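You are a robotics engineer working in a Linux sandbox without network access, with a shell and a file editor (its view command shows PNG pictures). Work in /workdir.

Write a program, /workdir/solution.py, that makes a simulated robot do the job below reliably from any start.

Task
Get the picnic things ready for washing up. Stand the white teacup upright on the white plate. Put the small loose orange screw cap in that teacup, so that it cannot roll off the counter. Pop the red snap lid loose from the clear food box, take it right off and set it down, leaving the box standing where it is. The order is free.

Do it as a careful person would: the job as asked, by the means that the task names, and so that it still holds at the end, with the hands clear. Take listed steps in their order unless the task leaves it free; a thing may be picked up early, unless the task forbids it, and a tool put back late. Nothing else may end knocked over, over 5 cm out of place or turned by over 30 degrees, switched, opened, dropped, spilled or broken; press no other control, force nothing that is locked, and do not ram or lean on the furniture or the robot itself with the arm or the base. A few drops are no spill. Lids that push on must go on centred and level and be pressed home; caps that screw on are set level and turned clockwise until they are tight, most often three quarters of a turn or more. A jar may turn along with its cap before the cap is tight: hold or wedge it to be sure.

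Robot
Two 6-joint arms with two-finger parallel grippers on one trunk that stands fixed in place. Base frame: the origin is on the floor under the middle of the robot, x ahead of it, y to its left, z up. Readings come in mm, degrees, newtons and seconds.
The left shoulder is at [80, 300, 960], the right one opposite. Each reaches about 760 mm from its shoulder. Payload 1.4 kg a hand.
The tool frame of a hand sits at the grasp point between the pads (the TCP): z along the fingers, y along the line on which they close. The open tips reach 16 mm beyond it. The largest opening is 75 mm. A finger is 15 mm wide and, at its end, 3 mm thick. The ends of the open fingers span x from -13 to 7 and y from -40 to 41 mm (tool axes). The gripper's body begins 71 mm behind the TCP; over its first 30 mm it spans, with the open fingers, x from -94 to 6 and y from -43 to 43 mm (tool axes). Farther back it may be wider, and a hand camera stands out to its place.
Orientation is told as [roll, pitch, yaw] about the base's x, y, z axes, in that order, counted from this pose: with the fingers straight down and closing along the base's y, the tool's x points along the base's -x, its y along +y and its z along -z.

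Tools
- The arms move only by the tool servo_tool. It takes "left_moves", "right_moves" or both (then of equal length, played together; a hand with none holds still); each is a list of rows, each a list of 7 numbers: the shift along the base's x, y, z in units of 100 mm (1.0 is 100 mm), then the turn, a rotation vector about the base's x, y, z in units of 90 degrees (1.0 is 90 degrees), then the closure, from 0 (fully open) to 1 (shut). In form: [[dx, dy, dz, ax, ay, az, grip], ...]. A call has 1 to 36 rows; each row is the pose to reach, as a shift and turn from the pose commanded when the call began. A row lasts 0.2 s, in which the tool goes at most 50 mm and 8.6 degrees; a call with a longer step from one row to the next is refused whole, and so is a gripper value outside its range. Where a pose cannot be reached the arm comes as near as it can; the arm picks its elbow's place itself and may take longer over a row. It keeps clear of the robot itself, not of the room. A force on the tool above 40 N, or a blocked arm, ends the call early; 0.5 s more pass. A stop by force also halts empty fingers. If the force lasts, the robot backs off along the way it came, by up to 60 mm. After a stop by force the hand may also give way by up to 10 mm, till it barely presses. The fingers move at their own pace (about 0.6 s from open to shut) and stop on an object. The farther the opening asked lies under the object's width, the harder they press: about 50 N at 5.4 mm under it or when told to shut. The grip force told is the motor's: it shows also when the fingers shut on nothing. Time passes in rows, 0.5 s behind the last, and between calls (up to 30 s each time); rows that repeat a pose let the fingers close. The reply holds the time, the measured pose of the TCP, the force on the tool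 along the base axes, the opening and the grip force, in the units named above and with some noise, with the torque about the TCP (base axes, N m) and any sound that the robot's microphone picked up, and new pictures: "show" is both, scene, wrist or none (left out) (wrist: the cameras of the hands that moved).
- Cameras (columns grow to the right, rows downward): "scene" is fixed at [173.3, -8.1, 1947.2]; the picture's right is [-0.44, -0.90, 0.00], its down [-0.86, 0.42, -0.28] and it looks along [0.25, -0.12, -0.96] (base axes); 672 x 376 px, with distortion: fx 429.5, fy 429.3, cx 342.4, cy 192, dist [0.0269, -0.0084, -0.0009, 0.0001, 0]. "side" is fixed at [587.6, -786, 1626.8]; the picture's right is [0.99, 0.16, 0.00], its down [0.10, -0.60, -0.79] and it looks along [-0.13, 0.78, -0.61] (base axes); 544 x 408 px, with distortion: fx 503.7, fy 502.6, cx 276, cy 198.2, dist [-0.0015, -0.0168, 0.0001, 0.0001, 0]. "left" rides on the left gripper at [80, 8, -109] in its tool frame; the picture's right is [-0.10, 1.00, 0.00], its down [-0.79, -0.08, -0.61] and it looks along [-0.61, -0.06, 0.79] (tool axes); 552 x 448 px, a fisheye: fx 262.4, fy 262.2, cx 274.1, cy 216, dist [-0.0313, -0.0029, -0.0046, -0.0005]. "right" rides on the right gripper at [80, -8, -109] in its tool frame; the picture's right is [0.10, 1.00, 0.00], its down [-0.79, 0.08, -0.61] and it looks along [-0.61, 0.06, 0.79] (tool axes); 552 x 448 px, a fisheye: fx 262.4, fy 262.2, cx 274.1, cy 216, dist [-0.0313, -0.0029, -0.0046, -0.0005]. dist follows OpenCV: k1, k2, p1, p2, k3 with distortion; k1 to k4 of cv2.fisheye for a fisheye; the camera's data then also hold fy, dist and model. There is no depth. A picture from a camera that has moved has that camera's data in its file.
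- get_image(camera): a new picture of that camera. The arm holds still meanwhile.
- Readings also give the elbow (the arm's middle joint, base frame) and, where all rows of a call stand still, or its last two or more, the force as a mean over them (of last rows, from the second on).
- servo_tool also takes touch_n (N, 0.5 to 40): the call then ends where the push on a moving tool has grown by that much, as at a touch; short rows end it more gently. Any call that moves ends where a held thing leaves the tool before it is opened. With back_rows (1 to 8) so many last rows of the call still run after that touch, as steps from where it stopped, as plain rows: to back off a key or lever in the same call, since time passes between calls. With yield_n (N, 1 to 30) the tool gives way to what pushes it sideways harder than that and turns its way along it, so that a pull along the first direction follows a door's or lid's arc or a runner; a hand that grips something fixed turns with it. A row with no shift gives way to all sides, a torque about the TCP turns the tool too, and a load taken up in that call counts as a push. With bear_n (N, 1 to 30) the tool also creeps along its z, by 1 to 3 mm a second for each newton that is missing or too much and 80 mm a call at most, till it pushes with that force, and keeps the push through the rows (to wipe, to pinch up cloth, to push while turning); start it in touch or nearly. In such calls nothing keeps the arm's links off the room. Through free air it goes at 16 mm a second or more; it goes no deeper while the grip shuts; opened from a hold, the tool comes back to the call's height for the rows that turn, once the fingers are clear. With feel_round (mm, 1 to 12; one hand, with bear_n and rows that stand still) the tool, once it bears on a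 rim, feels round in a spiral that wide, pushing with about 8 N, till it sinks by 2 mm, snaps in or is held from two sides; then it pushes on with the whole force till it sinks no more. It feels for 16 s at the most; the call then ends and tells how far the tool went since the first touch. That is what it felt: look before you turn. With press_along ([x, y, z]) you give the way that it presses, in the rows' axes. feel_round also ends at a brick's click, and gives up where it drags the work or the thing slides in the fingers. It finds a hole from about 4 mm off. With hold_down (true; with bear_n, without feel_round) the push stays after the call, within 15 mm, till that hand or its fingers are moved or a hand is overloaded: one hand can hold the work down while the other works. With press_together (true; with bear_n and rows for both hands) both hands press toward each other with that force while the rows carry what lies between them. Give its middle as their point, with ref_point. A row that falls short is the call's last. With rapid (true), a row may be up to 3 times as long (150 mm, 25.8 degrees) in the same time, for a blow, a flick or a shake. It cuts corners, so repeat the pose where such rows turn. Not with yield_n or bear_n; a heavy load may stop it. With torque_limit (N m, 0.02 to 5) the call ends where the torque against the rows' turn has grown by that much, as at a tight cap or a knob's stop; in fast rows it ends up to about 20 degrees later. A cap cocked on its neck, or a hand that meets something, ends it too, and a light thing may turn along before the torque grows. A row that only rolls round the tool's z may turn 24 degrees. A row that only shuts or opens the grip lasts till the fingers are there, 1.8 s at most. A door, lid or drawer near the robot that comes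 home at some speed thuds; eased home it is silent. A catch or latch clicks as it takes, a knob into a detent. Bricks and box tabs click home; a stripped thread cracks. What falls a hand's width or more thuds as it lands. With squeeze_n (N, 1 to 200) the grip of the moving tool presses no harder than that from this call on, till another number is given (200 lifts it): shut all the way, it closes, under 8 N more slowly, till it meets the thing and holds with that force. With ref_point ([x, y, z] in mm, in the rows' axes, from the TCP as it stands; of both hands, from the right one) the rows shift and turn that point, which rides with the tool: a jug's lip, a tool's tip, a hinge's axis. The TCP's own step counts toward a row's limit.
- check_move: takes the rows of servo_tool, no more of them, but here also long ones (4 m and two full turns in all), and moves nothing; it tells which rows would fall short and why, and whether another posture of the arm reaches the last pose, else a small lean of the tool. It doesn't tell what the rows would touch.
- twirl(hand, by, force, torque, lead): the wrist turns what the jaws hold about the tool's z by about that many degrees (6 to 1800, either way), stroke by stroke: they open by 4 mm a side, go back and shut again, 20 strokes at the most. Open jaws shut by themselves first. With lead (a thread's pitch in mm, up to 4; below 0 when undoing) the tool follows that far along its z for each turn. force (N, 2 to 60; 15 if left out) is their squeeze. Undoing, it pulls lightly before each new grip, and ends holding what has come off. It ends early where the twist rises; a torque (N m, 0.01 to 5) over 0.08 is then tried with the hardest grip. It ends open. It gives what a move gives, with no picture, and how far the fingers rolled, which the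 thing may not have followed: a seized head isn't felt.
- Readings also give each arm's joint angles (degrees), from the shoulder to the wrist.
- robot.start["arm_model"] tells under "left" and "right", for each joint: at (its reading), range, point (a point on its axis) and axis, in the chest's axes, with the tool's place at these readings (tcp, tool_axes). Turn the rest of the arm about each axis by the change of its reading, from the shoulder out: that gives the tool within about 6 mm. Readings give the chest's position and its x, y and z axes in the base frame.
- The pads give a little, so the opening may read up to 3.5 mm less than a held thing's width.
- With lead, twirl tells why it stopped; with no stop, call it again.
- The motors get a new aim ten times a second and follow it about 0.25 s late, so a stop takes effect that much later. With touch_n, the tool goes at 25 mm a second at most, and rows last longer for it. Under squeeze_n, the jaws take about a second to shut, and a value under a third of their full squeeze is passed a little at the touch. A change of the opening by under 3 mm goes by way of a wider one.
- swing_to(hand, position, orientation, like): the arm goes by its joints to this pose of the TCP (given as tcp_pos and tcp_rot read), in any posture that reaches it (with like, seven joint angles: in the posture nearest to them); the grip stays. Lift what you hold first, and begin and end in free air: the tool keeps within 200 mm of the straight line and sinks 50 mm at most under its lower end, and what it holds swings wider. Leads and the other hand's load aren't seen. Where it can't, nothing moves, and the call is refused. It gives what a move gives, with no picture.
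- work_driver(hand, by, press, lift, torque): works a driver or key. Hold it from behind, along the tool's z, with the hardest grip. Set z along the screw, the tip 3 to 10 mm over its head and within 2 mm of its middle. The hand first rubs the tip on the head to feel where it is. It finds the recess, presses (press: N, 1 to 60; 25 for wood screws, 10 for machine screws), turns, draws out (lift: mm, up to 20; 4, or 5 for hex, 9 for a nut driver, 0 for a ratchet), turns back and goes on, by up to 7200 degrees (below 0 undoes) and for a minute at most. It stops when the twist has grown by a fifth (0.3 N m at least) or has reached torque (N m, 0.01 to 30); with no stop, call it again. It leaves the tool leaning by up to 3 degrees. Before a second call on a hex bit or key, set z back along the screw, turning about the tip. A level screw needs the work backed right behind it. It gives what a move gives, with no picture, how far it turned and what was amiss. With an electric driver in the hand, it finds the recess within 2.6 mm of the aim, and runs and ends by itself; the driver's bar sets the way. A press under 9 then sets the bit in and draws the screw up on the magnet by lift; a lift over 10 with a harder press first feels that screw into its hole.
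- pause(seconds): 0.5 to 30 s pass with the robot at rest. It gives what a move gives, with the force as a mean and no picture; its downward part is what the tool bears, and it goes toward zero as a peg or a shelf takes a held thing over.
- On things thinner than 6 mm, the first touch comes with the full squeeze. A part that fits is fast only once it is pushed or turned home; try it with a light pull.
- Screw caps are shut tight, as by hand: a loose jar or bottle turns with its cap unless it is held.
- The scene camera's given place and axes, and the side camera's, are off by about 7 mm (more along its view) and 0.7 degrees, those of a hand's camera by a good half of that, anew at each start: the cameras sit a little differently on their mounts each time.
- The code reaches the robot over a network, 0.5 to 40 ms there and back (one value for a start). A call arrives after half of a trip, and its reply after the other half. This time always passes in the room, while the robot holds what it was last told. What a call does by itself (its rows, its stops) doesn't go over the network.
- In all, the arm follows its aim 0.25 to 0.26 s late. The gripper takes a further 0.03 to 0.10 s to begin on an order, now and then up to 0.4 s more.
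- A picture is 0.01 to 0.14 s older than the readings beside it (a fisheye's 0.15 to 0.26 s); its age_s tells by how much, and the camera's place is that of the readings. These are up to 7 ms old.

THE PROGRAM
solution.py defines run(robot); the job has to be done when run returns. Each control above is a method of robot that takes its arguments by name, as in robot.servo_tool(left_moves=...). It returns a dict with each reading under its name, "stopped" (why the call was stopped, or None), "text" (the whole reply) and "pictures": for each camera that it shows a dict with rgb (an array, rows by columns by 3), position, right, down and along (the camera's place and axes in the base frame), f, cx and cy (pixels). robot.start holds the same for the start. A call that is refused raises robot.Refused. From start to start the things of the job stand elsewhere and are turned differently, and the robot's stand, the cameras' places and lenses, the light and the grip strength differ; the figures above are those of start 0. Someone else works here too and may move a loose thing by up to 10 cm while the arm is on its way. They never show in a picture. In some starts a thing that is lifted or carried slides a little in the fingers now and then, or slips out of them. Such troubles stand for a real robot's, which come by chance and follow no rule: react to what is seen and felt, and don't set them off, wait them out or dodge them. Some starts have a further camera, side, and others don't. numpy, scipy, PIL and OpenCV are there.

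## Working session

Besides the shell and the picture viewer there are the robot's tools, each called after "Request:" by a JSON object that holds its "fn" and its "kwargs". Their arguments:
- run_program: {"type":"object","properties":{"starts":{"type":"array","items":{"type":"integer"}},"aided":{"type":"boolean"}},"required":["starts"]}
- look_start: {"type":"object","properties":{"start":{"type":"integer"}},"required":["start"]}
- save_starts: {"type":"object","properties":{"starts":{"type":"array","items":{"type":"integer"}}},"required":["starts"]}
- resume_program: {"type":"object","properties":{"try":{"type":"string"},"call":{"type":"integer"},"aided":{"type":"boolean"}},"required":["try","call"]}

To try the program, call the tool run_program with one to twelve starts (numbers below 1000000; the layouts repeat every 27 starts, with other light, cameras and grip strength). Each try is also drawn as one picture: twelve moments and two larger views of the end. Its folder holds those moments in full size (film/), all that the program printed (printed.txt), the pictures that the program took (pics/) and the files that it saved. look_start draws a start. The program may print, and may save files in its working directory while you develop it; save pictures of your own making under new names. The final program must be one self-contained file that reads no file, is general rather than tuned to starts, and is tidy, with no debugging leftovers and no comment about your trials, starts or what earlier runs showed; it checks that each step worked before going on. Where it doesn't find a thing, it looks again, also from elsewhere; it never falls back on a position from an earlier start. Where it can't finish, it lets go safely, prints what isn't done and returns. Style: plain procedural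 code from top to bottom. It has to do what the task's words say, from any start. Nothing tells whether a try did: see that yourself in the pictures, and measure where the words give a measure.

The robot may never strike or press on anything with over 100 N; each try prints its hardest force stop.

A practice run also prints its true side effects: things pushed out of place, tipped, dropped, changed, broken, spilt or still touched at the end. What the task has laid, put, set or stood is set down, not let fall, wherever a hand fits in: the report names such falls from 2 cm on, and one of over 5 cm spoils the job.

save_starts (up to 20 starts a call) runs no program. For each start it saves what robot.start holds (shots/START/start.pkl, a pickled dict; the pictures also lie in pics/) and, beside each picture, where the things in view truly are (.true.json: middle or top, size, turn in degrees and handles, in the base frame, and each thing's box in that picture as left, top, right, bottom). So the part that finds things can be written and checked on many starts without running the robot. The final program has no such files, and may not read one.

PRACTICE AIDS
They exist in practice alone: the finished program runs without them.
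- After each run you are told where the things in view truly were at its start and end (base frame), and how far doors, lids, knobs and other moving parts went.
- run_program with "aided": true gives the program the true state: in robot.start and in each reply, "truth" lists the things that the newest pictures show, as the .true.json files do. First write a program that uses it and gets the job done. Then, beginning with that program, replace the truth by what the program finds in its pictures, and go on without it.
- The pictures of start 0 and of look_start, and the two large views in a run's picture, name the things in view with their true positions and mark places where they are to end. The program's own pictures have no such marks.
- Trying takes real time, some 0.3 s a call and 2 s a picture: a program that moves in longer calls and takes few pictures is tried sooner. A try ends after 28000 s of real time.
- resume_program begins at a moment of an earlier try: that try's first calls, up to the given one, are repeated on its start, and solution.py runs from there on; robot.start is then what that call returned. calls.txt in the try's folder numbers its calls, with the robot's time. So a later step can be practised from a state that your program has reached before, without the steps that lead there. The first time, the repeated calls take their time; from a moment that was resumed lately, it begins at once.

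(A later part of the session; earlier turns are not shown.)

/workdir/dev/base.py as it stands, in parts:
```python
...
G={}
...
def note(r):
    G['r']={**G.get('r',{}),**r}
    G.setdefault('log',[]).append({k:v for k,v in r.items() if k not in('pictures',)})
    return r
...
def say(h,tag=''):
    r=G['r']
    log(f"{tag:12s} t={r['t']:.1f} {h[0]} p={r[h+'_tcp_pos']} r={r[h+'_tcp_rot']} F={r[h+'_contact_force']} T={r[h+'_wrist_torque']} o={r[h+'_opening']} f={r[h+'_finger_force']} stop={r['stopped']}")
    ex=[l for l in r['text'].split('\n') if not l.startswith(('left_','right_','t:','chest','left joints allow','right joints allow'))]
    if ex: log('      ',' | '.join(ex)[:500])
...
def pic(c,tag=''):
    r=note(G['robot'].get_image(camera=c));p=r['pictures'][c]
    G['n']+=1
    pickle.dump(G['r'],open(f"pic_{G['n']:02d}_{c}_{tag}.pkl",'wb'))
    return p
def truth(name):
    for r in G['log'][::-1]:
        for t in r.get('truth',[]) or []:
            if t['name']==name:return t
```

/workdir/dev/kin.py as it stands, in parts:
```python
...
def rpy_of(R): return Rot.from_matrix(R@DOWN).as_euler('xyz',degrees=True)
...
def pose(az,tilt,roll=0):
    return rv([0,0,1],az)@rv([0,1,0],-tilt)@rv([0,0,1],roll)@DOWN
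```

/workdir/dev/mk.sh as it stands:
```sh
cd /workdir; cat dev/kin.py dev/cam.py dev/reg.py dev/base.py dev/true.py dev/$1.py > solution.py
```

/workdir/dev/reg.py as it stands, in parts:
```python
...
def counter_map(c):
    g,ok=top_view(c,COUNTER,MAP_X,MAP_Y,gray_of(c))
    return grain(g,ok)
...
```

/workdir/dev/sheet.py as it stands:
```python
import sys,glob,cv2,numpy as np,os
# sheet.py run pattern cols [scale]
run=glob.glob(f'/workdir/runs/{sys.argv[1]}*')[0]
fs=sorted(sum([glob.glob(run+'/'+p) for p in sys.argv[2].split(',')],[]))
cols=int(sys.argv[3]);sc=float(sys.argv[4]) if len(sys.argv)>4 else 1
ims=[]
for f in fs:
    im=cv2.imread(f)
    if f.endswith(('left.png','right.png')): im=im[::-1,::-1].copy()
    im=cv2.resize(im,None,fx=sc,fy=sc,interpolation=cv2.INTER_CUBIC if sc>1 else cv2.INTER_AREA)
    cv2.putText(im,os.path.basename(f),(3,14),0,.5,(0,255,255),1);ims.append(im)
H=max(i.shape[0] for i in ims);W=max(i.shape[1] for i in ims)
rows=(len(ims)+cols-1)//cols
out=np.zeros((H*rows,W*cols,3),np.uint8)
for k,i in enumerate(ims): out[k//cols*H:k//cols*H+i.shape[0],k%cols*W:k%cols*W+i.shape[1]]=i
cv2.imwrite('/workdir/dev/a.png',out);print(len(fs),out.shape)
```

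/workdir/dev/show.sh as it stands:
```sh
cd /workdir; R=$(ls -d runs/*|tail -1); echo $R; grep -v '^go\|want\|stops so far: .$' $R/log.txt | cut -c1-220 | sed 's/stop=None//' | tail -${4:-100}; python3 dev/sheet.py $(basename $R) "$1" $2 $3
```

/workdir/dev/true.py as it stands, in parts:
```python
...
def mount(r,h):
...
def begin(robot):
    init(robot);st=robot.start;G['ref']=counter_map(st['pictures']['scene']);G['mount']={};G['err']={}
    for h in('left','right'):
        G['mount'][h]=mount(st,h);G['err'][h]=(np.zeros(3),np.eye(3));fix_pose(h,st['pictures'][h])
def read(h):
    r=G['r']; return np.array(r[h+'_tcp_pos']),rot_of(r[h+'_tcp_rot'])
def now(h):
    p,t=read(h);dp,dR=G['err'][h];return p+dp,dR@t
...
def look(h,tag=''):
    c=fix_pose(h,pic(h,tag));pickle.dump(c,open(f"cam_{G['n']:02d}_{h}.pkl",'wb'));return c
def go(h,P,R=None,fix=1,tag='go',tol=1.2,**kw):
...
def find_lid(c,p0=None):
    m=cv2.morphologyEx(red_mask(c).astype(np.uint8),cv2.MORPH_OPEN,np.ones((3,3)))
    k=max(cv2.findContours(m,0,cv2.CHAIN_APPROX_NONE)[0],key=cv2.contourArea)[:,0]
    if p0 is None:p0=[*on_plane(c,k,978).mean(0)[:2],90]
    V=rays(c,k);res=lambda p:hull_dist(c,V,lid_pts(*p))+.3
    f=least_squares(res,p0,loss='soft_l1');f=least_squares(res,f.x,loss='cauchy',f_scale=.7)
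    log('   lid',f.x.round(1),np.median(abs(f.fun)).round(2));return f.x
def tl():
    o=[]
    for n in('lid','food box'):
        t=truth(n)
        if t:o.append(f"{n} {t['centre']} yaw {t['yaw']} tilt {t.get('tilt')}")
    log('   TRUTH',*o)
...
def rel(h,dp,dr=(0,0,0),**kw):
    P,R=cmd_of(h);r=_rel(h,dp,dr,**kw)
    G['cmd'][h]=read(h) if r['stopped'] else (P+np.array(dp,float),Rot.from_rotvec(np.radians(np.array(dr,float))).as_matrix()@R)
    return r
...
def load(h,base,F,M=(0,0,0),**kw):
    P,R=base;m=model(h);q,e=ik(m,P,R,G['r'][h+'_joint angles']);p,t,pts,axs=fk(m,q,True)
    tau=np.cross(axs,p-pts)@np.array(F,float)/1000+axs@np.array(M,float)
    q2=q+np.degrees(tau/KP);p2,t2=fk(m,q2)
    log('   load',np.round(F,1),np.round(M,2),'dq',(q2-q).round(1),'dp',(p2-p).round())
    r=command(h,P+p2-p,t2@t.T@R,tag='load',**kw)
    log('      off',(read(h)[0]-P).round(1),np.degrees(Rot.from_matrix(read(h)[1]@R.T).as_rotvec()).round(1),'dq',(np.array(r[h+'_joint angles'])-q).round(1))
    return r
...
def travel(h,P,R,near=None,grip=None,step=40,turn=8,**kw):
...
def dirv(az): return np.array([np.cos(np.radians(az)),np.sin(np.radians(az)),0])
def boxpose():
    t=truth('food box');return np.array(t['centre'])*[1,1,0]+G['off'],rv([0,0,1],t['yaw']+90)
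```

Request:
{"fn": "run_program", "kwargs": {"starts": [0], "aided": true}}

```text
start 0: the program ran to its end; ended at 243 s after 335 calls; force stops 0; side effects: bread board was pushed out of place; food box was pushed out of place; bread was pushed out of place; bread board is still touched; picture: runs/014_start0/film.png
truly, at the start (base frame, mm): teacup middle [444.0, 112.0, 945.0], turned -178.0 degrees; side plate middle [620.0, -10.0, 924.0], turned -90.0 degrees; orange bottle cap middle [481.0, -83.0, 922.0], turned 51.0 degrees; food box middle [580.0, -250.0, 944.0], turned -90.0 degrees; blue snack bag middle [482.0, 606.0, 940.0], turned 166.0 degrees; lid middle [580.0, -250.0, 973.0], turned -90.0 degrees; towel drawer middle [629.0, 399.0, 783.0], slid to -0.0 (shut 0.0, open 450.0)
truly, at the end (base frame, mm): teacup middle [444.0, 112.0, 945.0], turned -178.0 degrees; side plate middle [620.0, -10.0, 924.0], turned -90.0 degrees; orange bottle cap middle [481.0, -83.0, 922.0], turned 51.0 degrees; food box middle [623.0, -221.0, 944.0], turned -81.0 degrees; lid middle [623.0, -221.0, 973.0], turned -81.0 degrees; kitchen scale tare button middle [694.0, -375.0, 933.0], slid to -0.0 (shut 0.0, open 2.0); kitchen scale middle [780.0, -320.0, 923.0], turned -90.0 degrees; bread board middle [671.0, -486.0, 920.0], turned -87.0 degrees; slice of bread middle [670.0, -488.0, 933.0]; kettle switch middle [783.0, -88.0, 952.0], turned to 0.0 degrees (shut 0.0, open 14.0); blue snack bag middle [482.0, 606.0, 940.0], turned 166.0 degrees; jar of rice middle [965.0, -250.0, 993.0], turned -90.0 degrees; cereal bowl middle [920.0, -500.0, 948.0], turned -90.0 degrees; kettle middle [880.0, -63.0, 1028.0], turned -90.0 degrees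; oil bottle middle [975.0, -360.0, 1023.0], turned -90.0 degrees; kettle base middle [880.0, -32.0, 925.0], turned -90.0 degrees
truly, parts that move: towel drawer slides from 0 (shut) to 450 (open) mm: -0 at the start, -0 to -0 on the way, -0 at the end; kitchen scale tare button slides from 0 (shut) to 2 (open) mm: -0 at the start, -0 to -0 on the way, -0 at the end; kettle switch turns from 0 (shut) to 14 (open) degrees: 0 at the start, 0 to 0 on the way, 0 at the end; kettle lid turns from 0 (shut) to 82 (open) degrees: -0 at the start, -0 to -0 on the way, -0 at the end; toaster cancel button slides from 0 (shut) to 2 (open) mm: -0 at the start, -0 to -0 on the way, -0 at the end; toaster browning dial turns from 0 (shut) to 250 (open) degrees: 100 at the start, 100 to 100 on the way, 100 at the end
PROBE [-58, 0, 979] tip in box [-4.90e+01  7.00e-01  9.81e+02] moved [2. 0. 0.] -90.0 0
PROBE [-58, 0, 972] tip in box [-49.2  -1.5 972.9] moved [4. 0. 0.] -91.0 0
PROBE [-58, 0, 962] tip in box [-4.830e+01 -2.000e-01  9.623e+02] moved [2. 0. 0.] -91.0 0
PROBE [-58, 0, 958] tip in box [-40.3   2.  958.6] moved [2. 0. 0.] -91.0 0
PROBE [-58, 0, 952] tip in box [-39.4  -1.2 951.4] moved [4. 0. 0.] -92.0 0
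PROBE [-58, 0, 945] tip in box [-3.850e+01  4.000e-01  9.451e+02] moved [2. 0. 0.] -92.0 0
PROBE [-54, 0, 935] tip in box [-3.860e+01  9.000e-01  9.356e+02] moved [2. 0. 0.] -92.0 0
PROBE [-54, 0, 926] tip in box [-3.840e+01 -3.000e-01  9.261e+02] moved [5. 0. 0.] -92.0 0
PROBE [-54, 0, 919] tip in box [-3.770e+01 -9.000e-01  9.193e+02] moved [3. 0. 0.] -93.0 0
PROBE [0, -96, 972] tip in box [  0.  -83.6 969.8] moved [0. 3. 0.] -84.0 0
PROBE [0, -96, 962] tip in box [  1.8 -81.2 963. ] moved [-1.  3.  0.] -85.0 1
PROBE [0, -96, 956] tip in box [ 3.000e-01 -7.460e+01  9.579e+02] moved [0. 2. 0.] -86.0 1
PROBE [0, -96, 948] tip in box [ 5.000e-01 -7.300e+01  9.476e+02] moved [0. 3. 0.] -86.0 0
PROBE [0, -96, 935] tip in box [ 4.000e-01 -7.210e+01  9.354e+02] moved [0. 4. 0.] -86.0 0
PROBE [0, -96, 922] tip in box [  3.2 -70.7 923.2] moved [-1.  4.  0.] -87.0 0
PROBE [-46, -86, 972] tip in box [-28.9 -69.  973.8] moved [2. 3. 0.] -85.0 0
PROBE [-46, -86, 955] tip in box [-23.1 -63.5 954.7] moved [1. 3. 0.] -84.0 0
PROBE [-46, -86, 935] tip in box [-22.5 -61.2 934.1] moved [2. 2. 0.] -83.0 0
PROBE [-46, -86, 922] tip in box [-20.5 -61.8 923.8] moved [1. 5. 0.] -81.0 0
```

```bash
cd /workdir; grep 'look' runs/014_start0/log.txt | tail -21 | cut -c1-120; ls runs/014_start0/pics | tail -12 | tr '\n' ' '; python3 - <<'EOF'
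import cv2,glob,numpy as np
fs=sorted(glob.glob('/workdir/runs/014_start0/pics/*right.png'))
ims=[cv2.resize(cv2.imread(f)[130:420,130:430],None,fx=1.6,fy=1.6,interpolation=cv2.INTER_CUBIC) for f in (fs[-19],fs[-8],fs[-7],fs[-5],fs[-3],fs[-1])]
cv2.imwrite('/workdir/dev/a.png',np.vstack([np.hstack([np.rot90(i,-1) for i in ims[:3]]),np.hstack([np.rot90(i,-1) for i in ims[3:]])]))
EOF
```

```text
   look right 60 true [ 561.8 -359.6 1007.1] [ 73.4   0.6 -40.8] moved [ 0.9  7.3 13.9]
   look right 14 true [ 632.4 -351.9  955. ] [ 69.5   3.3 -33.9] moved [0. 0. 0.]
   look right 14 true [ 632.3 -336.6  974.5] [ 70.   -0.  -33.9] moved [0. 0. 0.]
   look right 11 true [ 635.1 -348.8  956.9] [ 70.1   0.8 -34.2] moved [0. 0. 0.]
   look right 14 true [ 631.4 -330.1  967.8] [ 69.8  -0.1 -34.1] moved [0. 0. 0.]
   look right 10 true [ 630.7 -343.6  960.4] [ 70.3   0.2 -35.1] moved [0. 0. 0.]
   look right 14 true [ 626.8 -319.7  962.7] [ 69.9  -0.  -35.1] moved [0. 0. 0.]
   look right 10 true [ 628.2 -342.4  952.1] [ 70.1   0.1 -36.1] moved [0. 0. 0.]
   look right 6 true [ 626.7 -316.1  952.3] [ 70.1  -0.1 -35.9] moved [0. 0. 0.]
   look right 0 true [ 629.  -339.6  935.6] [ 70.3   0.1 -35.9] moved [0. 0. 0.]
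   look right 0 true [ 626.5 -311.1  940.2] [ 69.8  -0.4 -36.2] moved [0. 0. 0.]
   look right 0 true [ 629.4 -336.3  933.1] [ 70.8  -0.9 -35.6] moved [0. 0. 0.]
   look right 0 true [ 627.  -305.7  928. ] [ 70.2  -1.  -35.7] moved [0. 0. 0.]
   look right 23 true [ 564.4 -319.3  954.1] [ 67.    7.2 -38.4] moved [-2.5  0.7  1.1]
   look right 12 true [ 599.1 -303.3  978.6] [ 70.1  -0.4 -37.1] moved [0. 0. 0.]
   look right 19 true [ 584.4 -322.5  962.2] [ 69.8   0.  -35.1] moved [1.  0.1 1.4]
   look right 0 true [ 606.9 -294.8  959.5] [ 70.   -0.3 -35.1] moved [0. 0. 0.]
   look right 13 true [ 587.  -320.3  940.4] [ 70.   -0.6 -33.9] moved [0. 0. 0.]
   look right 3 true [ 610.7 -290.9  938.9] [ 69.9  -0.1 -33.9] moved [0. 0. 0.]
   look right 12 true [ 592.3 -321.   934.8] [ 70.3  -0.7 -32. ] moved [0. 0. 0.]
   look right 0 true [ 616.4 -286.8  928.6] [ 70.2  -0.4 -31.7] moved [0. 0. 0.]
294_right.json 294_right.png 315_right.json 315_right.png 320_right.json 320_right.png 341_right.json 341_right.png 347_right.json 347_right.png 368_right.json 368_right.png 
```

View /workdir/dev/a.png

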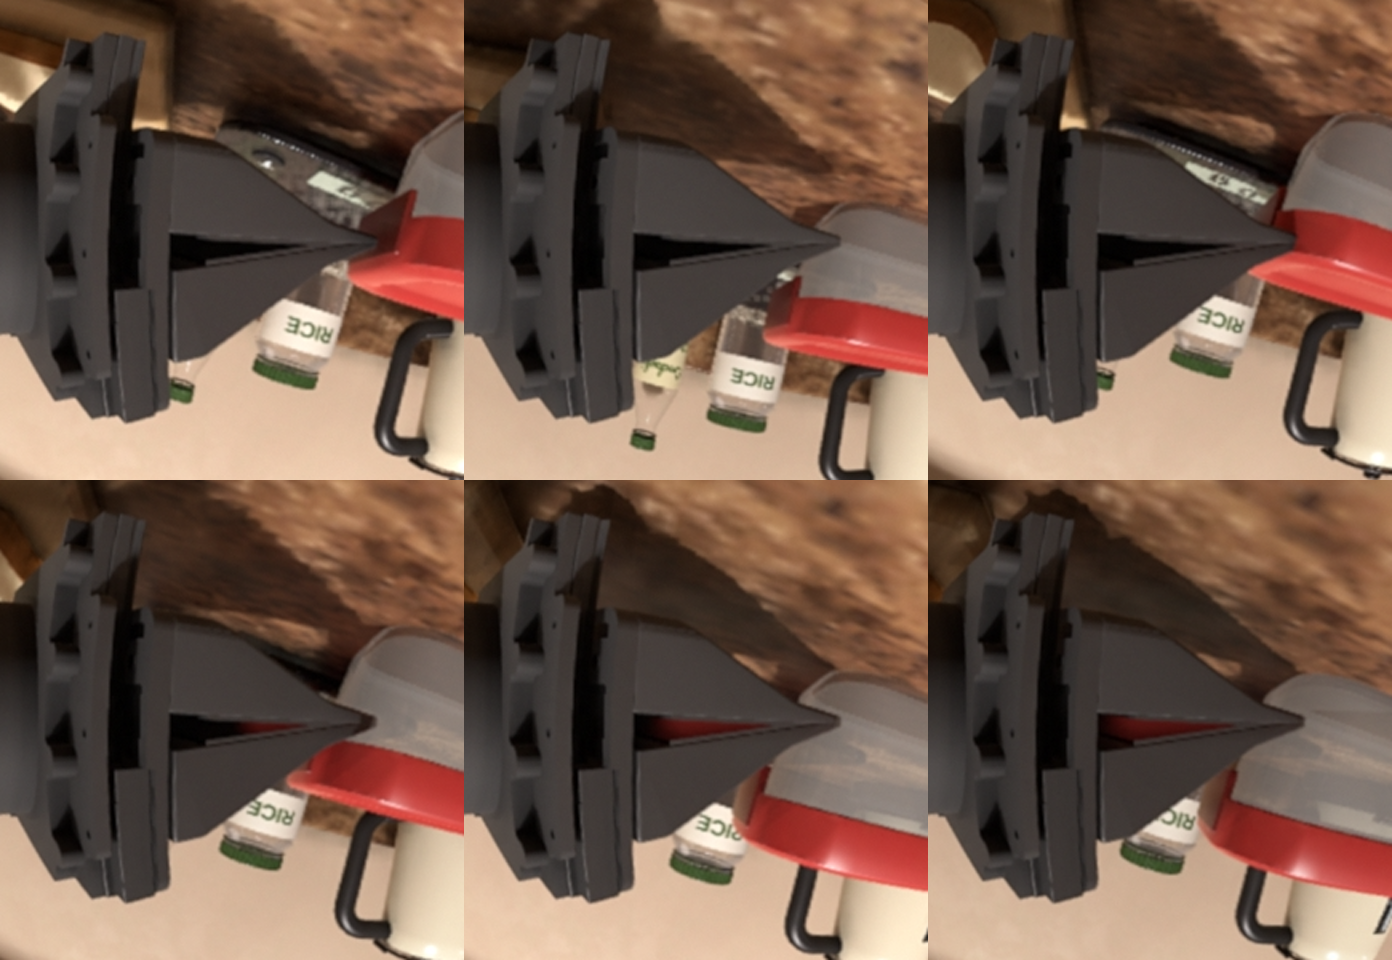

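```bash
cd /workdir; tail -4 runs/012_start2/calls.txt | cut -c1-200; cat >> dev/true.py <<'EOF'
def resume(robot,s,errs):
    st=pickle.load(open(f'/workdir/shots/{s}/start.pkl','rb'));G['r']={k:v for k,v in st.items()};G['robot']=robot;note(robot.start);G['n']=0
    G['am']=st['arm_model'];G['ref']=counter_map(st['pictures']['scene']);G['mount']={h:mount(st,h) for h in('left','right')}
    r=note(robot.pause(seconds=.5));G['grip']={h:1. if r[h+'_finger_force']>2 else max(0.,1-r[h+'_opening']/75) for h in('left','right')}
    G['err']={h:(np.array(errs.get(h,[0,0,0]),float),np.eye(3)) for h in('left','right')}
EOF
cat > dev/e10.py <<'EOF'
def run(robot):
    resume(robot,2,{'right':[2.5,-14.5,.5]});h='right';look(h);tl()
    note(robot.pause(seconds=5));say(h);tl()
    a=dirv(84);c=dirv(-6)
    for i in range(12):
        rel(h,[0,0,0],-4*c,turn=1,ref_point=list(map(float,125*a-[0,0,15])),tag='lever');look(h);tl()
    pic('side')
EOF
sh dev/mk.sh e10
```

```text
29 33.3 s get_image
30 35.8 s servo_tool
31 35.8 s get_image
32 36.5 s get_image
```

Request:
{"fn": "resume_program", "kwargs": {"try": "012_start2", "call": 32, "aided": true}}

```text
start 2: the program ran to its end; ended at 68 s after 28 calls; force stops 0; side effects: food box was pushed out of place; food box is still touched; food box/cap is still touched; picture: runs/015_start2/film.png
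truly, at the start (base frame, mm): teacup middle [500.0, 328.0, 945.0], turned 72.0 degrees; side plate middle [620.0, 90.0, 924.0], turned -90.0 degrees; orange bottle cap middle [479.0, -137.0, 922.0], turned 24.0 degrees; food box middle [580.0, -150.0, 944.0], turned -90.0 degrees; blue snack bag middle [482.0, 706.0, 940.0], turned 166.0 degrees
truly, at the end (base frame, mm): teacup middle [500.0, 328.0, 945.0], turned 72.0 degrees; side plate middle [620.0, 90.0, 924.0], turned -90.0 degrees; orange bottle cap middle [479.0, -137.0, 922.0], turned 24.0 degrees; food box middle [559.0, -101.0, 951.0], turned -76.0 degrees; lid middle [558.0, -97.0, 983.0], turned -76.0 degrees; kitchen scale tare button middle [694.0, -275.0, 933.0], slid to -0.0 (shut 0.0, open 2.0); kitchen scale middle [780.0, -220.0, 923.0], turned -90.0 degrees; kettle switch middle [783.0, 12.0, 952.0], turned to 0.0 degrees (shut 0.0, open 14.0); slice of bread middle [721.0, -420.0, 933.0]; bread board middle [722.0, -419.0, 920.0], turned -91.0 degrees; blue snack bag middle [482.0, 706.0, 940.0], turned 166.0 degrees; kettle middle [880.0, 37.0, 1028.0], turned -90.0 degrees; kettle base middle [880.0, 68.0, 925.0], turned -90.0 degrees; jar of rice middle [965.0, -150.0, 993.0], turned -90.0 degrees; lid middle [965.0, -150.0, 1068.0], turned -90.0 degrees; egg middle [920.0, -400.0, 943.0], turned -90.0 degrees
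truly, parts that move: kitchen scale tare button slides from 0 (shut) to 2 (open) mm: -0 at the start, -0 to -0 on the way, -0 at the end; kettle switch turns from 0 (shut) to 14 (open) degrees: 0 at the start, 0 to 0 on the way, 0 at the end; toaster cancel button slides from 0 (shut) to 2 (open) mm: -0 at the start, -0 to -0 on the way, -0 at the end
```

```bash
cd /workdir; sh dev/show.sh 'pics/*right.png,pics/*side.png' 5 0.6 60 | sed 's/moved.*//; s/ p=.*F=/ F=/'
```

```text
runs/015_start2
   look right 133 true [ 584.7 -199.8  932.2] [  0.4  38.5 -96.1] 
   TRUTH lid [573.0, -116.0, 974.0] yaw -74.0 tilt 2 food box [574.0, -116.0, 945.0] yaw -74.0 tilt 2
             t=44.2 r F=[-4.7, -2.6, 5.2] T=[-0.28, 0.19, 0.17] o=60.6 f=52.9 
   TRUTH lid [573.0, -116.0, 974.0] yaw -74.0 tilt 2 food box [574.0, -116.0, 945.0] yaw -74.0 tilt 2
lever        t=45.5 r F=[-10.5, -0.5, 2.2] T=[0.12, -0.06, -0.09] o=60.3 f=53.1 
   look right 129 true [ 584.6 -196.8  932.6] [ -0.7  34.8 -96.8] 
   TRUTH lid [574.0, -113.0, 974.0] yaw -74.0 tilt 1 food box [575.0, -113.0, 945.0] yaw -74.0 tilt 1
lever        t=47.7 r F=[7.2, -1.1, 4.0] T=[0.1, 0.24, 0.07] o=60.2 f=51.5 
   look right 110 true [ 582.5 -191.   933.2] [ -1.4  30.3 -97. ] 
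   TRUTH lid [572.0, -107.0, 973.0] yaw -74.0 tilt 0 food box [572.0, -107.0, 944.0] yaw -74.0 tilt 0
lever        t=49.6 r F=[-6.1, -1.5, 1.7] T=[0.12, 0.03, 0.02] o=59.7 f=51.3 
       right hand out of reach, approached as far as the arm can: row 2 (row 2: joint 4 at its end (1 is at the shoulder); short by 4.0 mm and 1.0 degrees)
   look right 110 true [ 582.2 -190.1  933.5] [ -1.4  29.4 -97. ] 
   TRUTH lid [572.0, -107.0, 973.0] yaw -74.0 tilt 0 food box [572.0, -107.0, 944.0] yaw -74.0 tilt 0
lever        t=51.6 r F=[-0.9, -0.7, 1.9] T=[0.15, 0.07, 0.02] o=59.7 f=50.6 
       right hand out of reach, approached as far as the arm can: row 3 (row 3: joint 4 at its end (1 is at the shoulder); short by 3.0 mm and 1.0 degrees)
   look right 109 true [ 581.1 -189.7  933.9] [ -1.1  27.7 -97.3] 
   TRUTH lid [571.0, -107.0, 973.0] yaw -74.0 tilt 0 food box [571.0, -107.0, 944.0] yaw -74.0 tilt 0
lever        t=53.6 r F=[5.5, -1.0, 2.8] T=[0.14, 0.05, 0.03] o=59.9 f=50.6 
       right hand out of reach, approached as far as the arm can: row 3 (row 3: joint 4 at its end (1 is at the shoulder); short by 4.0 mm and 1.0 degrees)
   look right 110 true [ 580.2 -189.3  934.4] [ -0.9  25.8 -97.6] 
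   TRUTH lid [571.0, -107.0, 974.0] yaw -75.0 tilt 0 food box [571.0, -107.0, 945.0] yaw -75.0 tilt 0
lever        t=55.6 r F=[4.8, -1.1, 2.6] T=[0.14, 0.11, 0.0] o=59.8 f=49.8 
       right hand out of reach, approached as far as the arm can: row 3 (row 3: joint 4 at its end (1 is at the shoulder); short by 4.0 mm and 1.0 degrees)
   look right 103 true [ 577.1 -188.2  934.9] [ -0.8  23.5 -97.8] 
   TRUTH lid [568.0, -106.0, 974.0] yaw -75.0 tilt 1 food box [568.0, -106.0, 945.0] yaw -75.0 tilt 1
lever        t=57.7 r F=[9.6, -2.0, 2.8] T=[0.18, 0.11, -0.04] o=59.7 f=49.4 
       right hand out of reach, approached as far as the arm can: row 3 (row 3: joint 4 at its end (1 is at the shoulder); short by 4.0 mm and 1.0 degrees)
   look right 92 true [ 574.8 -187.1  935.8] [ -1.   21.8 -98.5] 
   TRUTH lid [566.0, -105.0, 974.0] yaw -76.0 tilt 0 food box [566.0, -105.0, 945.0] yaw -76.0 tilt 0
lever        t=59.6 r F=[-2.0, -0.7, -0.3] T=[0.23, -0.05, -0.02] o=59.7 f=49.6 
       right hand out of reach, approached as far as the arm can: row 3 (row 3: joint 4 at its end (1 is at the shoulder); short by 4.0 mm and 1.0 degrees)
   look right 90 true [ 571.8 -185.2  942. ] [ -0.2  19.3 -97.8] 
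   TRUTH lid [562.0, -101.0, 977.0] yaw -75.0 tilt 3 food box [563.0, -103.0, 948.0] yaw -75.0 tilt 3
lever        t=61.4 r F=[2.0, -0.8, 0.3] T=[0.33, -0.01, -0.05] o=59.7 f=50.2 
       right hand out of reach, approached as far as the arm can: row 2 (row 2: joint 4 at its end (1 is at the shoulder); short by 3.0 mm and 1.0 degrees) | heard: pop
   look right 88 true [ 571.4 -185.   941.6] [ -0.2  19.  -97.9] 
   TRUTH lid [562.0, -101.0, 976.0] yaw -76.0 tilt 3 food box [563.0, -103.0, 948.0] yaw -76.0 tilt 3
lever        t=63.3 r F=[-4.0, -0.6, -0.2] T=[0.27, -0.02, -0.03] o=59.7 f=48.9 
       right hand out of reach, approached as far as the arm can: row 2 (row 2: joint 4 at its end (1 is at the shoulder); short by 3.0 mm and 1.0 degrees)
   look right 80 true [ 569.8 -184.6  944.1] [  0.2  17.9 -98.1] 
   TRUTH lid [561.0, -100.0, 978.0] yaw -76.0 tilt 4 food box [561.0, -102.0, 949.0] yaw -76.0 tilt 4
lever        t=65.4 r F=[-5.0, -0.5, -1.3] T=[0.26, -0.04, -0.02] o=59.6 f=49.5 
       right hand out of reach, approached as far as the arm can: row 3 (row 3: joint 4 at its end (1 is at the shoulder); short by 4.0 mm and 1.0 degrees)
   look right 79 true [ 567.2 -184.   948.1] [  0.8  16.3 -98.3] 
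   TRUTH lid [559.0, -98.0, 980.0] yaw -76.0 tilt 6 food box [559.0, -101.0, 951.0] yaw -76.0 tilt 6
lever        t=67.2 r F=[6.6, -0.9, 4.0] T=[0.4, 0.07, 0.03] o=59.6 f=48.8 
       right hand out of reach, approached as far as the arm can: row 2 (row 2: joint 4 at its end (1 is at the shoulder); short by 3.0 mm and 1.0 degrees)
   look right 76 true [ 567.1 -183.2  948.7] [  1.   15.8 -98.1] 
   TRUTH lid [558.0, -97.0, 980.0] yaw -76.0 tilt 5 food box [559.0, -101.0, 951.0] yaw -76.0 tilt 6
15 (807, 1655, 3)
```

View /workdir/dev/a.png

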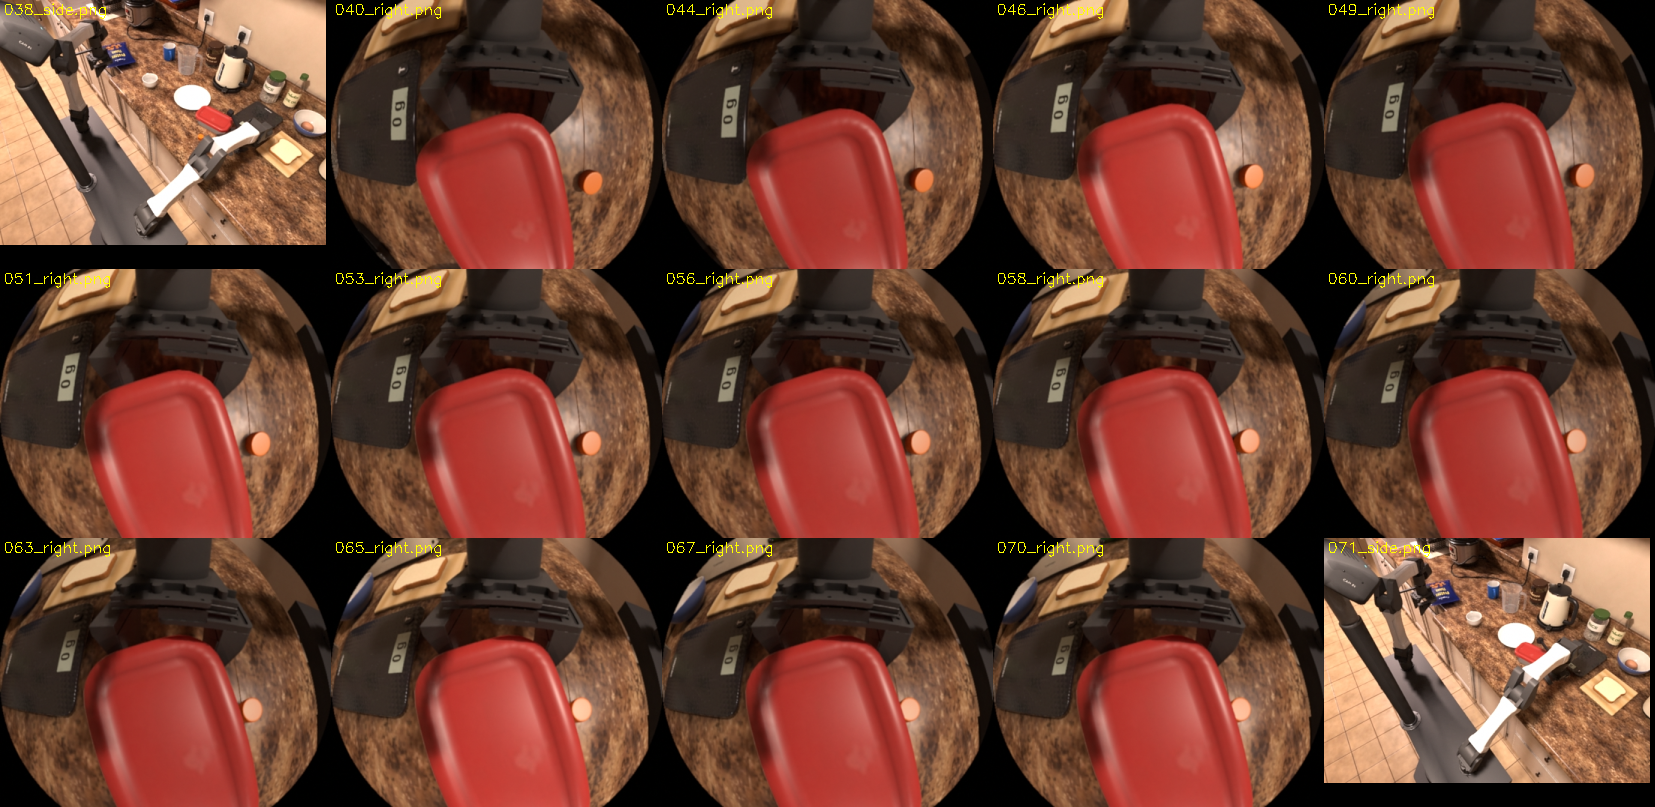

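```bash
cd /workdir; cat > dev/e9.py <<'EOF'
def probe(h,R,pt,d):
    O,B=boxpose();d=B@np.array(d,float);tipt=np.array([7,0,13.])
    P=O+B@np.array(pt,float)-R@tipt
    go(h,P,R,fix=2);look(h);P0=P
    for i in range(20):
        P=P+2*d;go(h,P,R,fix=0)
        O2,B2=boxpose()
        if np.linalg.norm(O2-O)>1.2 or abs(B2[0,1]-B[0,1])>.01:break
    n=look(h)['n'];p,t=now(h);O2,B2=boxpose()
    print(pt,n,((p+t@tipt-O2)@B2).round(1).tolist(),(O2-O).round().tolist(),truth('food box')['yaw'])
    go(h,P0-4*d,R,fix=0)
def run(robot):
    begin(robot);h='right'
    L=find_lid(robot.start['pictures']['scene'])
    travel(h,[430,L[1]-30,1060],pose(0,40));L=find_lid(look(h),L);O=np.array([L[0],L[1],0]);G['off']=O-np.array(truth('food box')['centre'])*[1,1,0]
    R=pose(52,36,180)
    travel(h,O+[-70,-120,1010],R,grip=1);look(h)
    for pt,ang in(([-44,-30],0),([-44,-42],0),([-44,-49],0),([-43,-55],10),([-40,-61],25),([-36,-67],40),([-31,-72],50),([-25,-76],65),([-18,-78],80),([-10,-78],90),([0,-78],90)):
        probe(h,R,pt+[925],dirv(ang))
    O,B=boxpose();go(h,O+[-20,-120,980],R)
    for pt,ang in(([0,-93],90),([-24,-92],85),([-34,-89],65),([-44,-81],45),([-52,-72],25),([-56,-60],5),([-56,-40],0)):
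        probe(h,R,pt+[971],dirv(ang))
EOF
sh dev/mk.sh e9
```

```text
(no output)
```

Request:
{"fn": "run_program", "kwargs": {"starts": [3], "aided": true}}

```text
start 3: the program ran to its end; ended at 347 s after 442 calls; force stops 0; side effects: food box/cap is still touched; picture: runs/016_start3/film.png
truly, at the start (base frame, mm): teacup middle [607.0, 277.0, 945.0], turned 9.0 degrees; side plate middle [540.0, 109.0, 924.0], turned 91.0 degrees; orange bottle cap middle [496.0, -64.0, 922.0], turned -62.0 degrees; food box middle [580.0, -200.0, 944.0], turned -90.0 degrees; blue snack bag middle [482.0, 656.0, 940.0], turned 166.0 degrees; towel drawer middle [629.0, 449.0, 783.0], slid to -0.0 (shut 0.0, open 450.0); lid middle [580.0, -200.0, 973.0], turned -90.0 degrees
truly, at the end (base frame, mm): teacup middle [607.0, 277.0, 945.0], turned 9.0 degrees; side plate middle [540.0, 109.0, 924.0], turned 91.0 degrees; orange bottle cap middle [496.0, -64.0, 922.0], turned -62.0 degrees; food box middle [585.0, -192.0, 944.0], turned -87.0 degrees; lid middle [585.0, -192.0, 973.0], turned -87.0 degrees; kitchen scale tare button middle [694.0, -325.0, 933.0], slid to -0.0 (shut 0.0, open 2.0); kitchen scale middle [780.0, -270.0, 923.0], turned -90.0 degrees; slice of bread middle [719.0, -470.0, 933.0]; bread board middle [720.0, -470.0, 920.0], turned -90.0 degrees; kettle switch middle [783.0, -38.0, 952.0], turned to 0.0 degrees (shut 0.0, open 14.0); blue snack bag middle [482.0, 656.0, 940.0], turned 166.0 degrees; egg middle [920.0, -450.0, 943.0], turned -90.0 degrees; cereal bowl middle [920.0, -450.0, 948.0], turned -90.0 degrees; kettle middle [880.0, -13.0, 1028.0], turned -90.0 degrees; toaster cancel button middle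 [735.0, -650.0, 952.0], slid to -0.0 (shut 0.0, open 2.0); jar of rice middle [965.0, -200.0, 993.0], turned -90.0 degrees
truly, parts that move: towel drawer slides from 0 (shut) to 450 (open) mm: -0 at the start, -0 to -0 on the way, -0 at the end; kitchen scale tare button slides from 0 (shut) to 2 (open) mm: -0 at the start, -0 to -0 on the way, -0 at the end; kettle switch turns from 0 (shut) to 14 (open) degrees: 0 at the start, 0 to 0 on the way, 0 at the end; toaster cancel button slides from 0 (shut) to 2 (open) mm: -0 at the start, -0 to -0 on the way, -0 at the end
[-44, -30, 925] 118 [-35.8, -60.0, 936.3] [1.0, 1.0, 0.0] -89.0
[-44, -42, 925] 110 [-35.2, -59.2, 929.0] [1.0, 1.0, 0.0] -89.0
[-44, -49, 925] 107 [-34.3, -59.0, 928.0] [0.0, 0.0, 0.0] -88.0
[-43, -55, 925] 102 [-27.2, -66.9, 927.0] [1.0, 1.0, 0.0] -88.0
[-40, -61, 925] 102 [-27.0, -68.8, 926.9] [0.0, 0.0, 0.0] -88.0
[-36, -67, 925] 103 [-27.4, -69.7, 926.7] [0.0, 0.0, 0.0] -88.0
[-31, -72, 925] 96 [-22.6, -73.9, 924.7] [0.0, 0.0, 0.0] -88.0
[-25, -76, 925] 84 [-24.0, -71.4, 924.5] [0.0, 0.0, 0.0] -88.0
[-18, -78, 925] 98 [-19.5, -73.3, 925.0] [0.0, 0.0, 0.0] -88.0
[-10, -78, 925] 96 [-19.1, -74.0, 925.3] [1.0, 0.0, 0.0] -87.0
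[0, -78, 925] 97 [-4.7, -76.8, 925.7] [0.0, 1.0, 0.0] -87.0
[0, -93, 971] 140 [-3.9, -88.1, 970.4] [0.0, 2.0, 0.0] -87.0
[-24, -92, 971] 130 [-25.9, -83.8, 970.0] [0.0, 0.0, 0.0] -87.0
[-34, -89, 971] 139 [-28.1, -81.8, 976.0] [0.0, 0.0, 0.0] -87.0
[-44, -81, 971] 144 [-31.9, -79.3, 976.7] [0.0, 0.0, 0.0] -87.0
[-52, -72, 971] 139 [-35.1, -78.6, 975.0] [0.0, 0.0, 0.0] -87.0
[-56, -60, 971] 127 [-37.9, -73.3, 974.7] [0.0, 0.0, 0.0] -87.0
[-56, -40, 971] 135 [-46.7, -62.5, 971.2] [1.0, 1.0, 0.0] -87.0
```

```bash
cd /workdir; grep -c 'out of reach' runs/016_start3/log.txt; sed -n 10,40p runs/016_start3/log.txt | cut -c1-150;  sed -n 200,206p runs/016_start3/log.txt | cut -c1-190
```

```text
393
travel       t=8.3 r p=[506.1, -293.6, 1012.9] r=[11.5, 30.5, -110.6] F=[2.3, -0.3, 1.3] T=[-0.12, 0.1, 0.02] o=0.0 f=43.0 stop=None
travel       t=9.5 r p=[515.0, -316.6, 1008.0] r=[-0.9, 35.4, -129.4] F=[-5.1, 2.8, -2.1] T=[-0.07, -0.04, 0.0] o=0.0 f=42.8 stop=None
      joints [-17.9, 22.9, 0.0, 83.9, 59.6, 57.0, 115.3]
   look right 179 true [ 503.8 -316.5 1009.4] [   1.2   35.2 -126.8] moved [ 0.9  3.2 -0.3]
go           t=11.3 r p=[519.9, -303.3, 992.5] r=[-1.2, 36.3, -129.5] F=[1.1, -0.6, 1.3] T=[-0.04, 0.06, -0.03] o=0.0 f=42.8 stop=None
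       right hand out of reach, approached as far as the arm can: row 2 (row 2: joint 6 at its end (1 is at the shoulder); short by 29.0 mm and 1.0 de
go           t=12.1 r p=[520.4, -298.0, 983.5] r=[-1.6, 36.2, -129.2] F=[-4.5, 0.4, -0.7] T=[-0.05, -0.05, -0.01] o=0.0 f=42.8 stop=None
       right hand out of reach, approached as far as the arm can: row 1 (row 1: joint 6 at its end (1 is at the shoulder); short by 12.0 mm and 1.0 de
go           t=12.8 r p=[522.0, -296.6, 983.6] r=[-1.1, 36.4, -128.8] F=[1.1, -0.7, 2.2] T=[0.01, -0.01, 0.05] o=0.0 f=42.4 stop=None
       right hand out of reach, approached as far as the arm can: row 1 (row 1: joint 6 at its end (1 is at the shoulder); short by 24.0 mm and 1.0 de
      at [ 510.8 -296.5  985. ] want [ 521.5 -241.8  931.4]
   look right 161 true [ 510.8 -298.2  984.7] [   1.    36.1 -126.5] moved [-0.  -1.7 -0.3]
go           t=14.5 r p=[522.0, -292.2, 976.1] r=[-1.5, 36.2, -128.4] F=[-0.8, 0.6, 1.6] T=[-0.05, 0.07, -0.05] o=0.0 f=43.3 stop=None
       right hand out of reach, approached as far as the arm can: row 1 (row 1: joint 6 at its end (1 is at the shoulder); short by 20.0 mm and 1.0 de
      at [ 510.8 -293.8  977.2] want [ 523.5 -241.8  931.4]
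go           t=15.3 r p=[523.1, -290.4, 973.1] r=[-1.5, 36.2, -128.1] F=[-0.1, -0.6, 1.4] T=[-0.02, 0.02, 0.02] o=0.0 f=42.8 stop=None
       right hand out of reach, approached as far as the arm can: row 1 (row 1: joint 6 at its end (1 is at the shoulder); short by 20.0 mm and 1.0 de
      at [ 511.9 -292.   974.2] want [ 525.5 -241.8  931.4]
go           t=16.0 r p=[523.6, -288.5, 970.9] r=[-1.3, 36.3, -127.8] F=[-0.5, -0.4, 1.2] T=[0.03, 0.09, 0.02] o=0.0 f=43.2 stop=None
       right hand out of reach, approached as far as the arm can: row 1 (row 1: joint 6 at its end (1 is at the shoulder); short by 19.0 mm and 1.0 de
      at [ 512.4 -290.1  972. ] want [ 527.5 -241.8  931.4]
go           t=16.8 r p=[523.5, -287.1, 966.2] r=[-2.0, 36.0, -128.0] F=[-2.0, 0.0, 0.3] T=[0.02, 0.04, 0.0] o=0.0 f=43.1 stop=None
       right hand out of reach, approached as far as the arm can: row 1 (row 1: joint 6 at its end (1 is at the shoulder); short by 18.0 mm and 1.0 de
      at [ 512.3 -288.7  967.3] want [ 529.5 -241.8  931.4]
go           t=17.5 r p=[524.9, -284.9, 965.8] r=[-1.8, 36.1, -127.6] F=[-1.4, 0.2, 1.7] T=[-0.01, 0.03, 0.0] o=0.0 f=42.9 stop=None
       right hand out of reach, approached as far as the arm can: row 1 (row 1: joint 6 at its end (1 is at the shoulder); short by 18.0 mm and 1.0 de
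      at [ 513.7 -286.5  966.9] want [ 531.5 -241.8  931.4]
go           t=18.3 r p=[525.0, -283.6, 962.4] r=[-2.1, 36.0, -127.6] F=[0.0, -0.3, 2.0] T=[0.04, 0.07, 0.02] o=0.0 f=42.9 stop=None
       right hand out of reach, approached as far as the arm can: row 1 (row 1: joint 6 at its end (1 is at the shoulder); short by 17.0 mm and 1.0 de
      at [ 513.8 -285.2  963.5] want [ 533.5 -241.8  931.4]
go           t=19.0 r p=[526.8, -282.3, 961.7] r=[-1.6, 36.2, -127.1] F=[-1.0, -0.1, 2.4] T=[-0.02, 0.03, 0.02] o=0.0 f=43.4 stop=None
       right hand out of reach, approached as far as the arm can: row 1 (row 1: joint 6 at its end (1 is at the shoulder); short by 22.0 mm and 5.0 degrees)
      at [ 535.2 -271.7  934. ] want [ 554.3 -259.   931.4]
go           t=63.2 r p=[547.2, -270.9, 933.9] r=[-1.6, 36.5, -125.0] F=[-5.5, 1.0, -0.6] T=[0.01, -0.08, 0.02] o=0.0 f=43.4 stop=None
       right hand out of reach, approached as far as the arm can: row 1 (row 1: joint 6 at its end (1 is at the shoulder); short by 25.0 mm and 5.0 degrees)
      at [ 536.5 -272.   934.2] want [ 556.3 -259.   931.4]
   look right 107 true [ 536.2 -270.6  934.3] [   0.4   36.2 -122.6] moved [-0.3  1.3  0.1]
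go           t=64.8 r p=[547.3, -271.4, 933.7] r=[-1.6, 36.5, -125.0] F=[-4.9, 1.0, -0.7] T=[-0.04, -0.01, -0.02] o=0.0 f=43.1 stop=None
```

```bash
cd /workdir; python3 - <<'EOF'
s=open('dev/e9.py').read()
s=s.replace("R=pose(52,36,180)","R=pose(68,36,180)").replace("travel(h,O+[-70,-120,1010],R,grip=1);look(h)","travel(h,O+[-60,-120,1010],R,grip=1);look(h);go(h,O+[-55,-110,940],R);look(h)")
s=s.replace("([-44,-30],0),([-44,-42],0),([-44,-49],0),","([-45,-48],0),").replace("range(20)","range(10)").replace("P=P+2*d;go(h,P,R,fix=0)","P=P+1.5*d;r=go(h,P,R,fix=0)\n        if 'out of reach' in r['text']:print('reach');break").replace(",([-56,-60],5),([-56,-40],0)",",([-56,-62],5)")
open('dev/e9.py','w').write(s)
EOF
sh dev/mk.sh e9
```

```text
(no output)
```

Request:
{"fn": "run_program", "kwargs": {"starts": [3], "aided": true}}

```text
start 3: the program ran to its end; ended at 154 s after 183 calls; force stops 2, the hardest at 40 N; side effects: none; picture: runs/017_start3/film.png
truly, at the start (base frame, mm): teacup middle [607.0, 277.0, 945.0], turned 9.0 degrees; side plate middle [540.0, 109.0, 924.0], turned 91.0 degrees; orange bottle cap middle [496.0, -64.0, 922.0], turned -62.0 degrees; food box middle [580.0, -200.0, 944.0], turned -90.0 degrees; blue snack bag middle [482.0, 656.0, 940.0], turned 166.0 degrees; towel drawer middle [629.0, 449.0, 783.0], slid to -0.0 (shut 0.0, open 450.0); lid middle [580.0, -200.0, 973.0], turned -90.0 degrees
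truly, at the end (base frame, mm): teacup middle [607.0, 277.0, 945.0], turned 9.0 degrees; side plate middle [540.0, 109.0, 924.0], turned 91.0 degrees; orange bottle cap middle [496.0, -64.0, 922.0], turned -62.0 degrees; food box middle [593.0, -165.0, 944.0], turned -79.0 degrees; lid middle [593.0, -165.0, 973.0], turned -79.0 degrees; kitchen scale tare button middle [694.0, -325.0, 933.0], slid to -0.0 (shut 0.0, open 2.0); kitchen scale middle [780.0, -270.0, 923.0], turned -90.0 degrees; slice of bread middle [719.0, -470.0, 933.0]; bread board middle [720.0, -470.0, 920.0], turned -90.0 degrees; kettle switch middle [783.0, -38.0, 952.0], turned to 0.0 degrees (shut 0.0, open 14.0); blue snack bag middle [482.0, 656.0, 940.0], turned 166.0 degrees; kettle middle [880.0, -13.0, 1028.0], turned -90.0 degrees; jar of rice middle [965.0, -200.0, 993.0], turned -90.0 degrees; egg middle [920.0, -450.0, 943.0], turned -90.0 degrees; kettle base middle [880.0, 18.0, 925.0], turned -90.0 degrees; cereal bowl middle [920.0, -450.0, 948.0], turned -90.0 degrees
truly, parts that move: towel drawer slides from 0 (shut) to 450 (open) mm: -0 at the start, -0 to -0 on the way, -0 at the end; kitchen scale tare button slides from 0 (shut) to 2 (open) mm: -0 at the start, -0 to -0 on the way, -0 at the end; kettle switch turns from 0 (shut) to 14 (open) degrees: 0 at the start, 0 to 0 on the way, 0 at the end; toaster cancel button slides from 0 (shut) to 2 (open) mm: -0 at the start, -0 to -0 on the way, -0 at the end; plate drawer slides from 0 (shut) to 450 (open) mm: 0 at the start, 0 to 0 on the way, 0 at the end
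[-45, -48, 925] 108 [-43.2, -48.8, 929.2] [2.0, 0.0, 0.0] -89.0
[-43, -55, 925] 87 [-36.2, -56.9, 925.2] [1.0, 1.0, 0.0] -88.0
[-40, -61, 925] 110 [-33.5, -61.0, 924.9] [1.0, 1.0, 0.0] -87.0
[-36, -67, 925] 106 [-29.3, -62.5, 923.7] [1.0, 2.0, 0.0] -86.0
[-31, -72, 925] 103 [-25.9, -68.2, 924.9] [1.0, 1.0, 0.0] -86.0
[-25, -76, 925] 96 [-27.0, -72.7, 923.4] [2.0, 7.0, 0.0] -84.0
[-18, -78, 925] 111 [-20.3, -73.2, 925.2] [2.0, 1.0, 0.0] -83.0
[-10, -78, 925] 93 [-9.4, -77.5, 924.6] [0.0, 2.0, 0.0] -83.0
[0, -78, 925] 101 [0.4, -78.4, 924.7] [-2.0, 10.0, 0.0] -83.0
[0, -93, 971] 166 [-0.8, -89.1, 971.7] [0.0, 2.0, 0.0] -83.0
[-24, -92, 971] 147 [-26.9, -84.0, 971.3] [1.0, 1.0, 0.0] -82.0
[-34, -89, 971] 155 [-32.1, -78.9, 971.2] [1.0, 1.0, 0.0] -81.0
[-44, -81, 971] 154 [-38.2, -72.7, 969.3] [1.0, 2.0, 0.0] -80.0
[-52, -72, 971] 134 [-43.4, -65.7, 970.7] [1.0, 1.0, 0.0] -79.0
[-56, -62, 971] 158 [-47.1, -62.1, 972.4] [1.0, 2.0, 0.0] -79.0
```

```bash
cd /workdir; cat > dev/e11.py <<'EOF'
def inbox(h):
    O,B=boxpose();p,t=now(h);w=G['r'][h+'_opening']/2
    return [((p+t@np.array([7,s*w,13.])-O)@B).round(1).tolist() for s in(-1,1)],round(truth('food box')['yaw']+180-(rpy_of(t)[2]+180)),truth('food box')['tilt']
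def trial(h,W,skew,z,forces):
    O,B=boxpose();v=W*np.cos(np.radians(22.5))-37;u=-90+v;M=O+B@np.array([(v-37)/2,u+W*np.sin(np.radians(22.5))/2,0])
    az=truth('food box')['yaw']+180-skew;R=pose(az,36,180);a=dirv(az);P=M-14.5*a+[0,0,z]
    go(h,P-25*a,R,fix=1);look(h)
    go(h,P-8*a,R,fix=1,step=8);go(h,P,R,fix=1,step=4);look(h);print('W',W,'skew',skew,'z',z,inbox(h),(boxpose()[0]-O)[:2])
    for f in forces:
        r=rel(h,[0,0,0],grip=1,hold=6,tag='shut',squeeze_n=f);look(h);print('   ',f,r[h+'_opening'],r[h+'_finger_force'],inbox(h),(boxpose()[0]-O)[:2])
    rel(h,[0,0,0],grip=0,hold=3);go(h,P-30*a,R,fix=0)
def run(robot):
    begin(robot);h='right'
    L=find_lid(robot.start['pictures']['scene'])
    travel(h,[430,L[1],1060],pose(0,40));L=find_lid(look(h),L);O=np.array([L[0],L[1],0]);G['off']=O-np.array(truth('food box')['centre'])*[1,1,0]
    travel(h,O+[-45,-120,1010],pose(62,38,180));look(h);go(h,O+[-30,-110,945],pose(66,36,180),fix=0);look(h)
    trial(h,66,22.5,931,[5,15,30,200])
    trial(h,66,22.5,931,[20])
    trial(h,71,22.5,931,[7,25])
    trial(h,62,22.5,931,[7,25])
    trial(h,66,28,931,[7,25])
    trial(h,66,22.5,938,[7,25])
EOF
sh dev/mk.sh e11
```

```text
(no output)
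```

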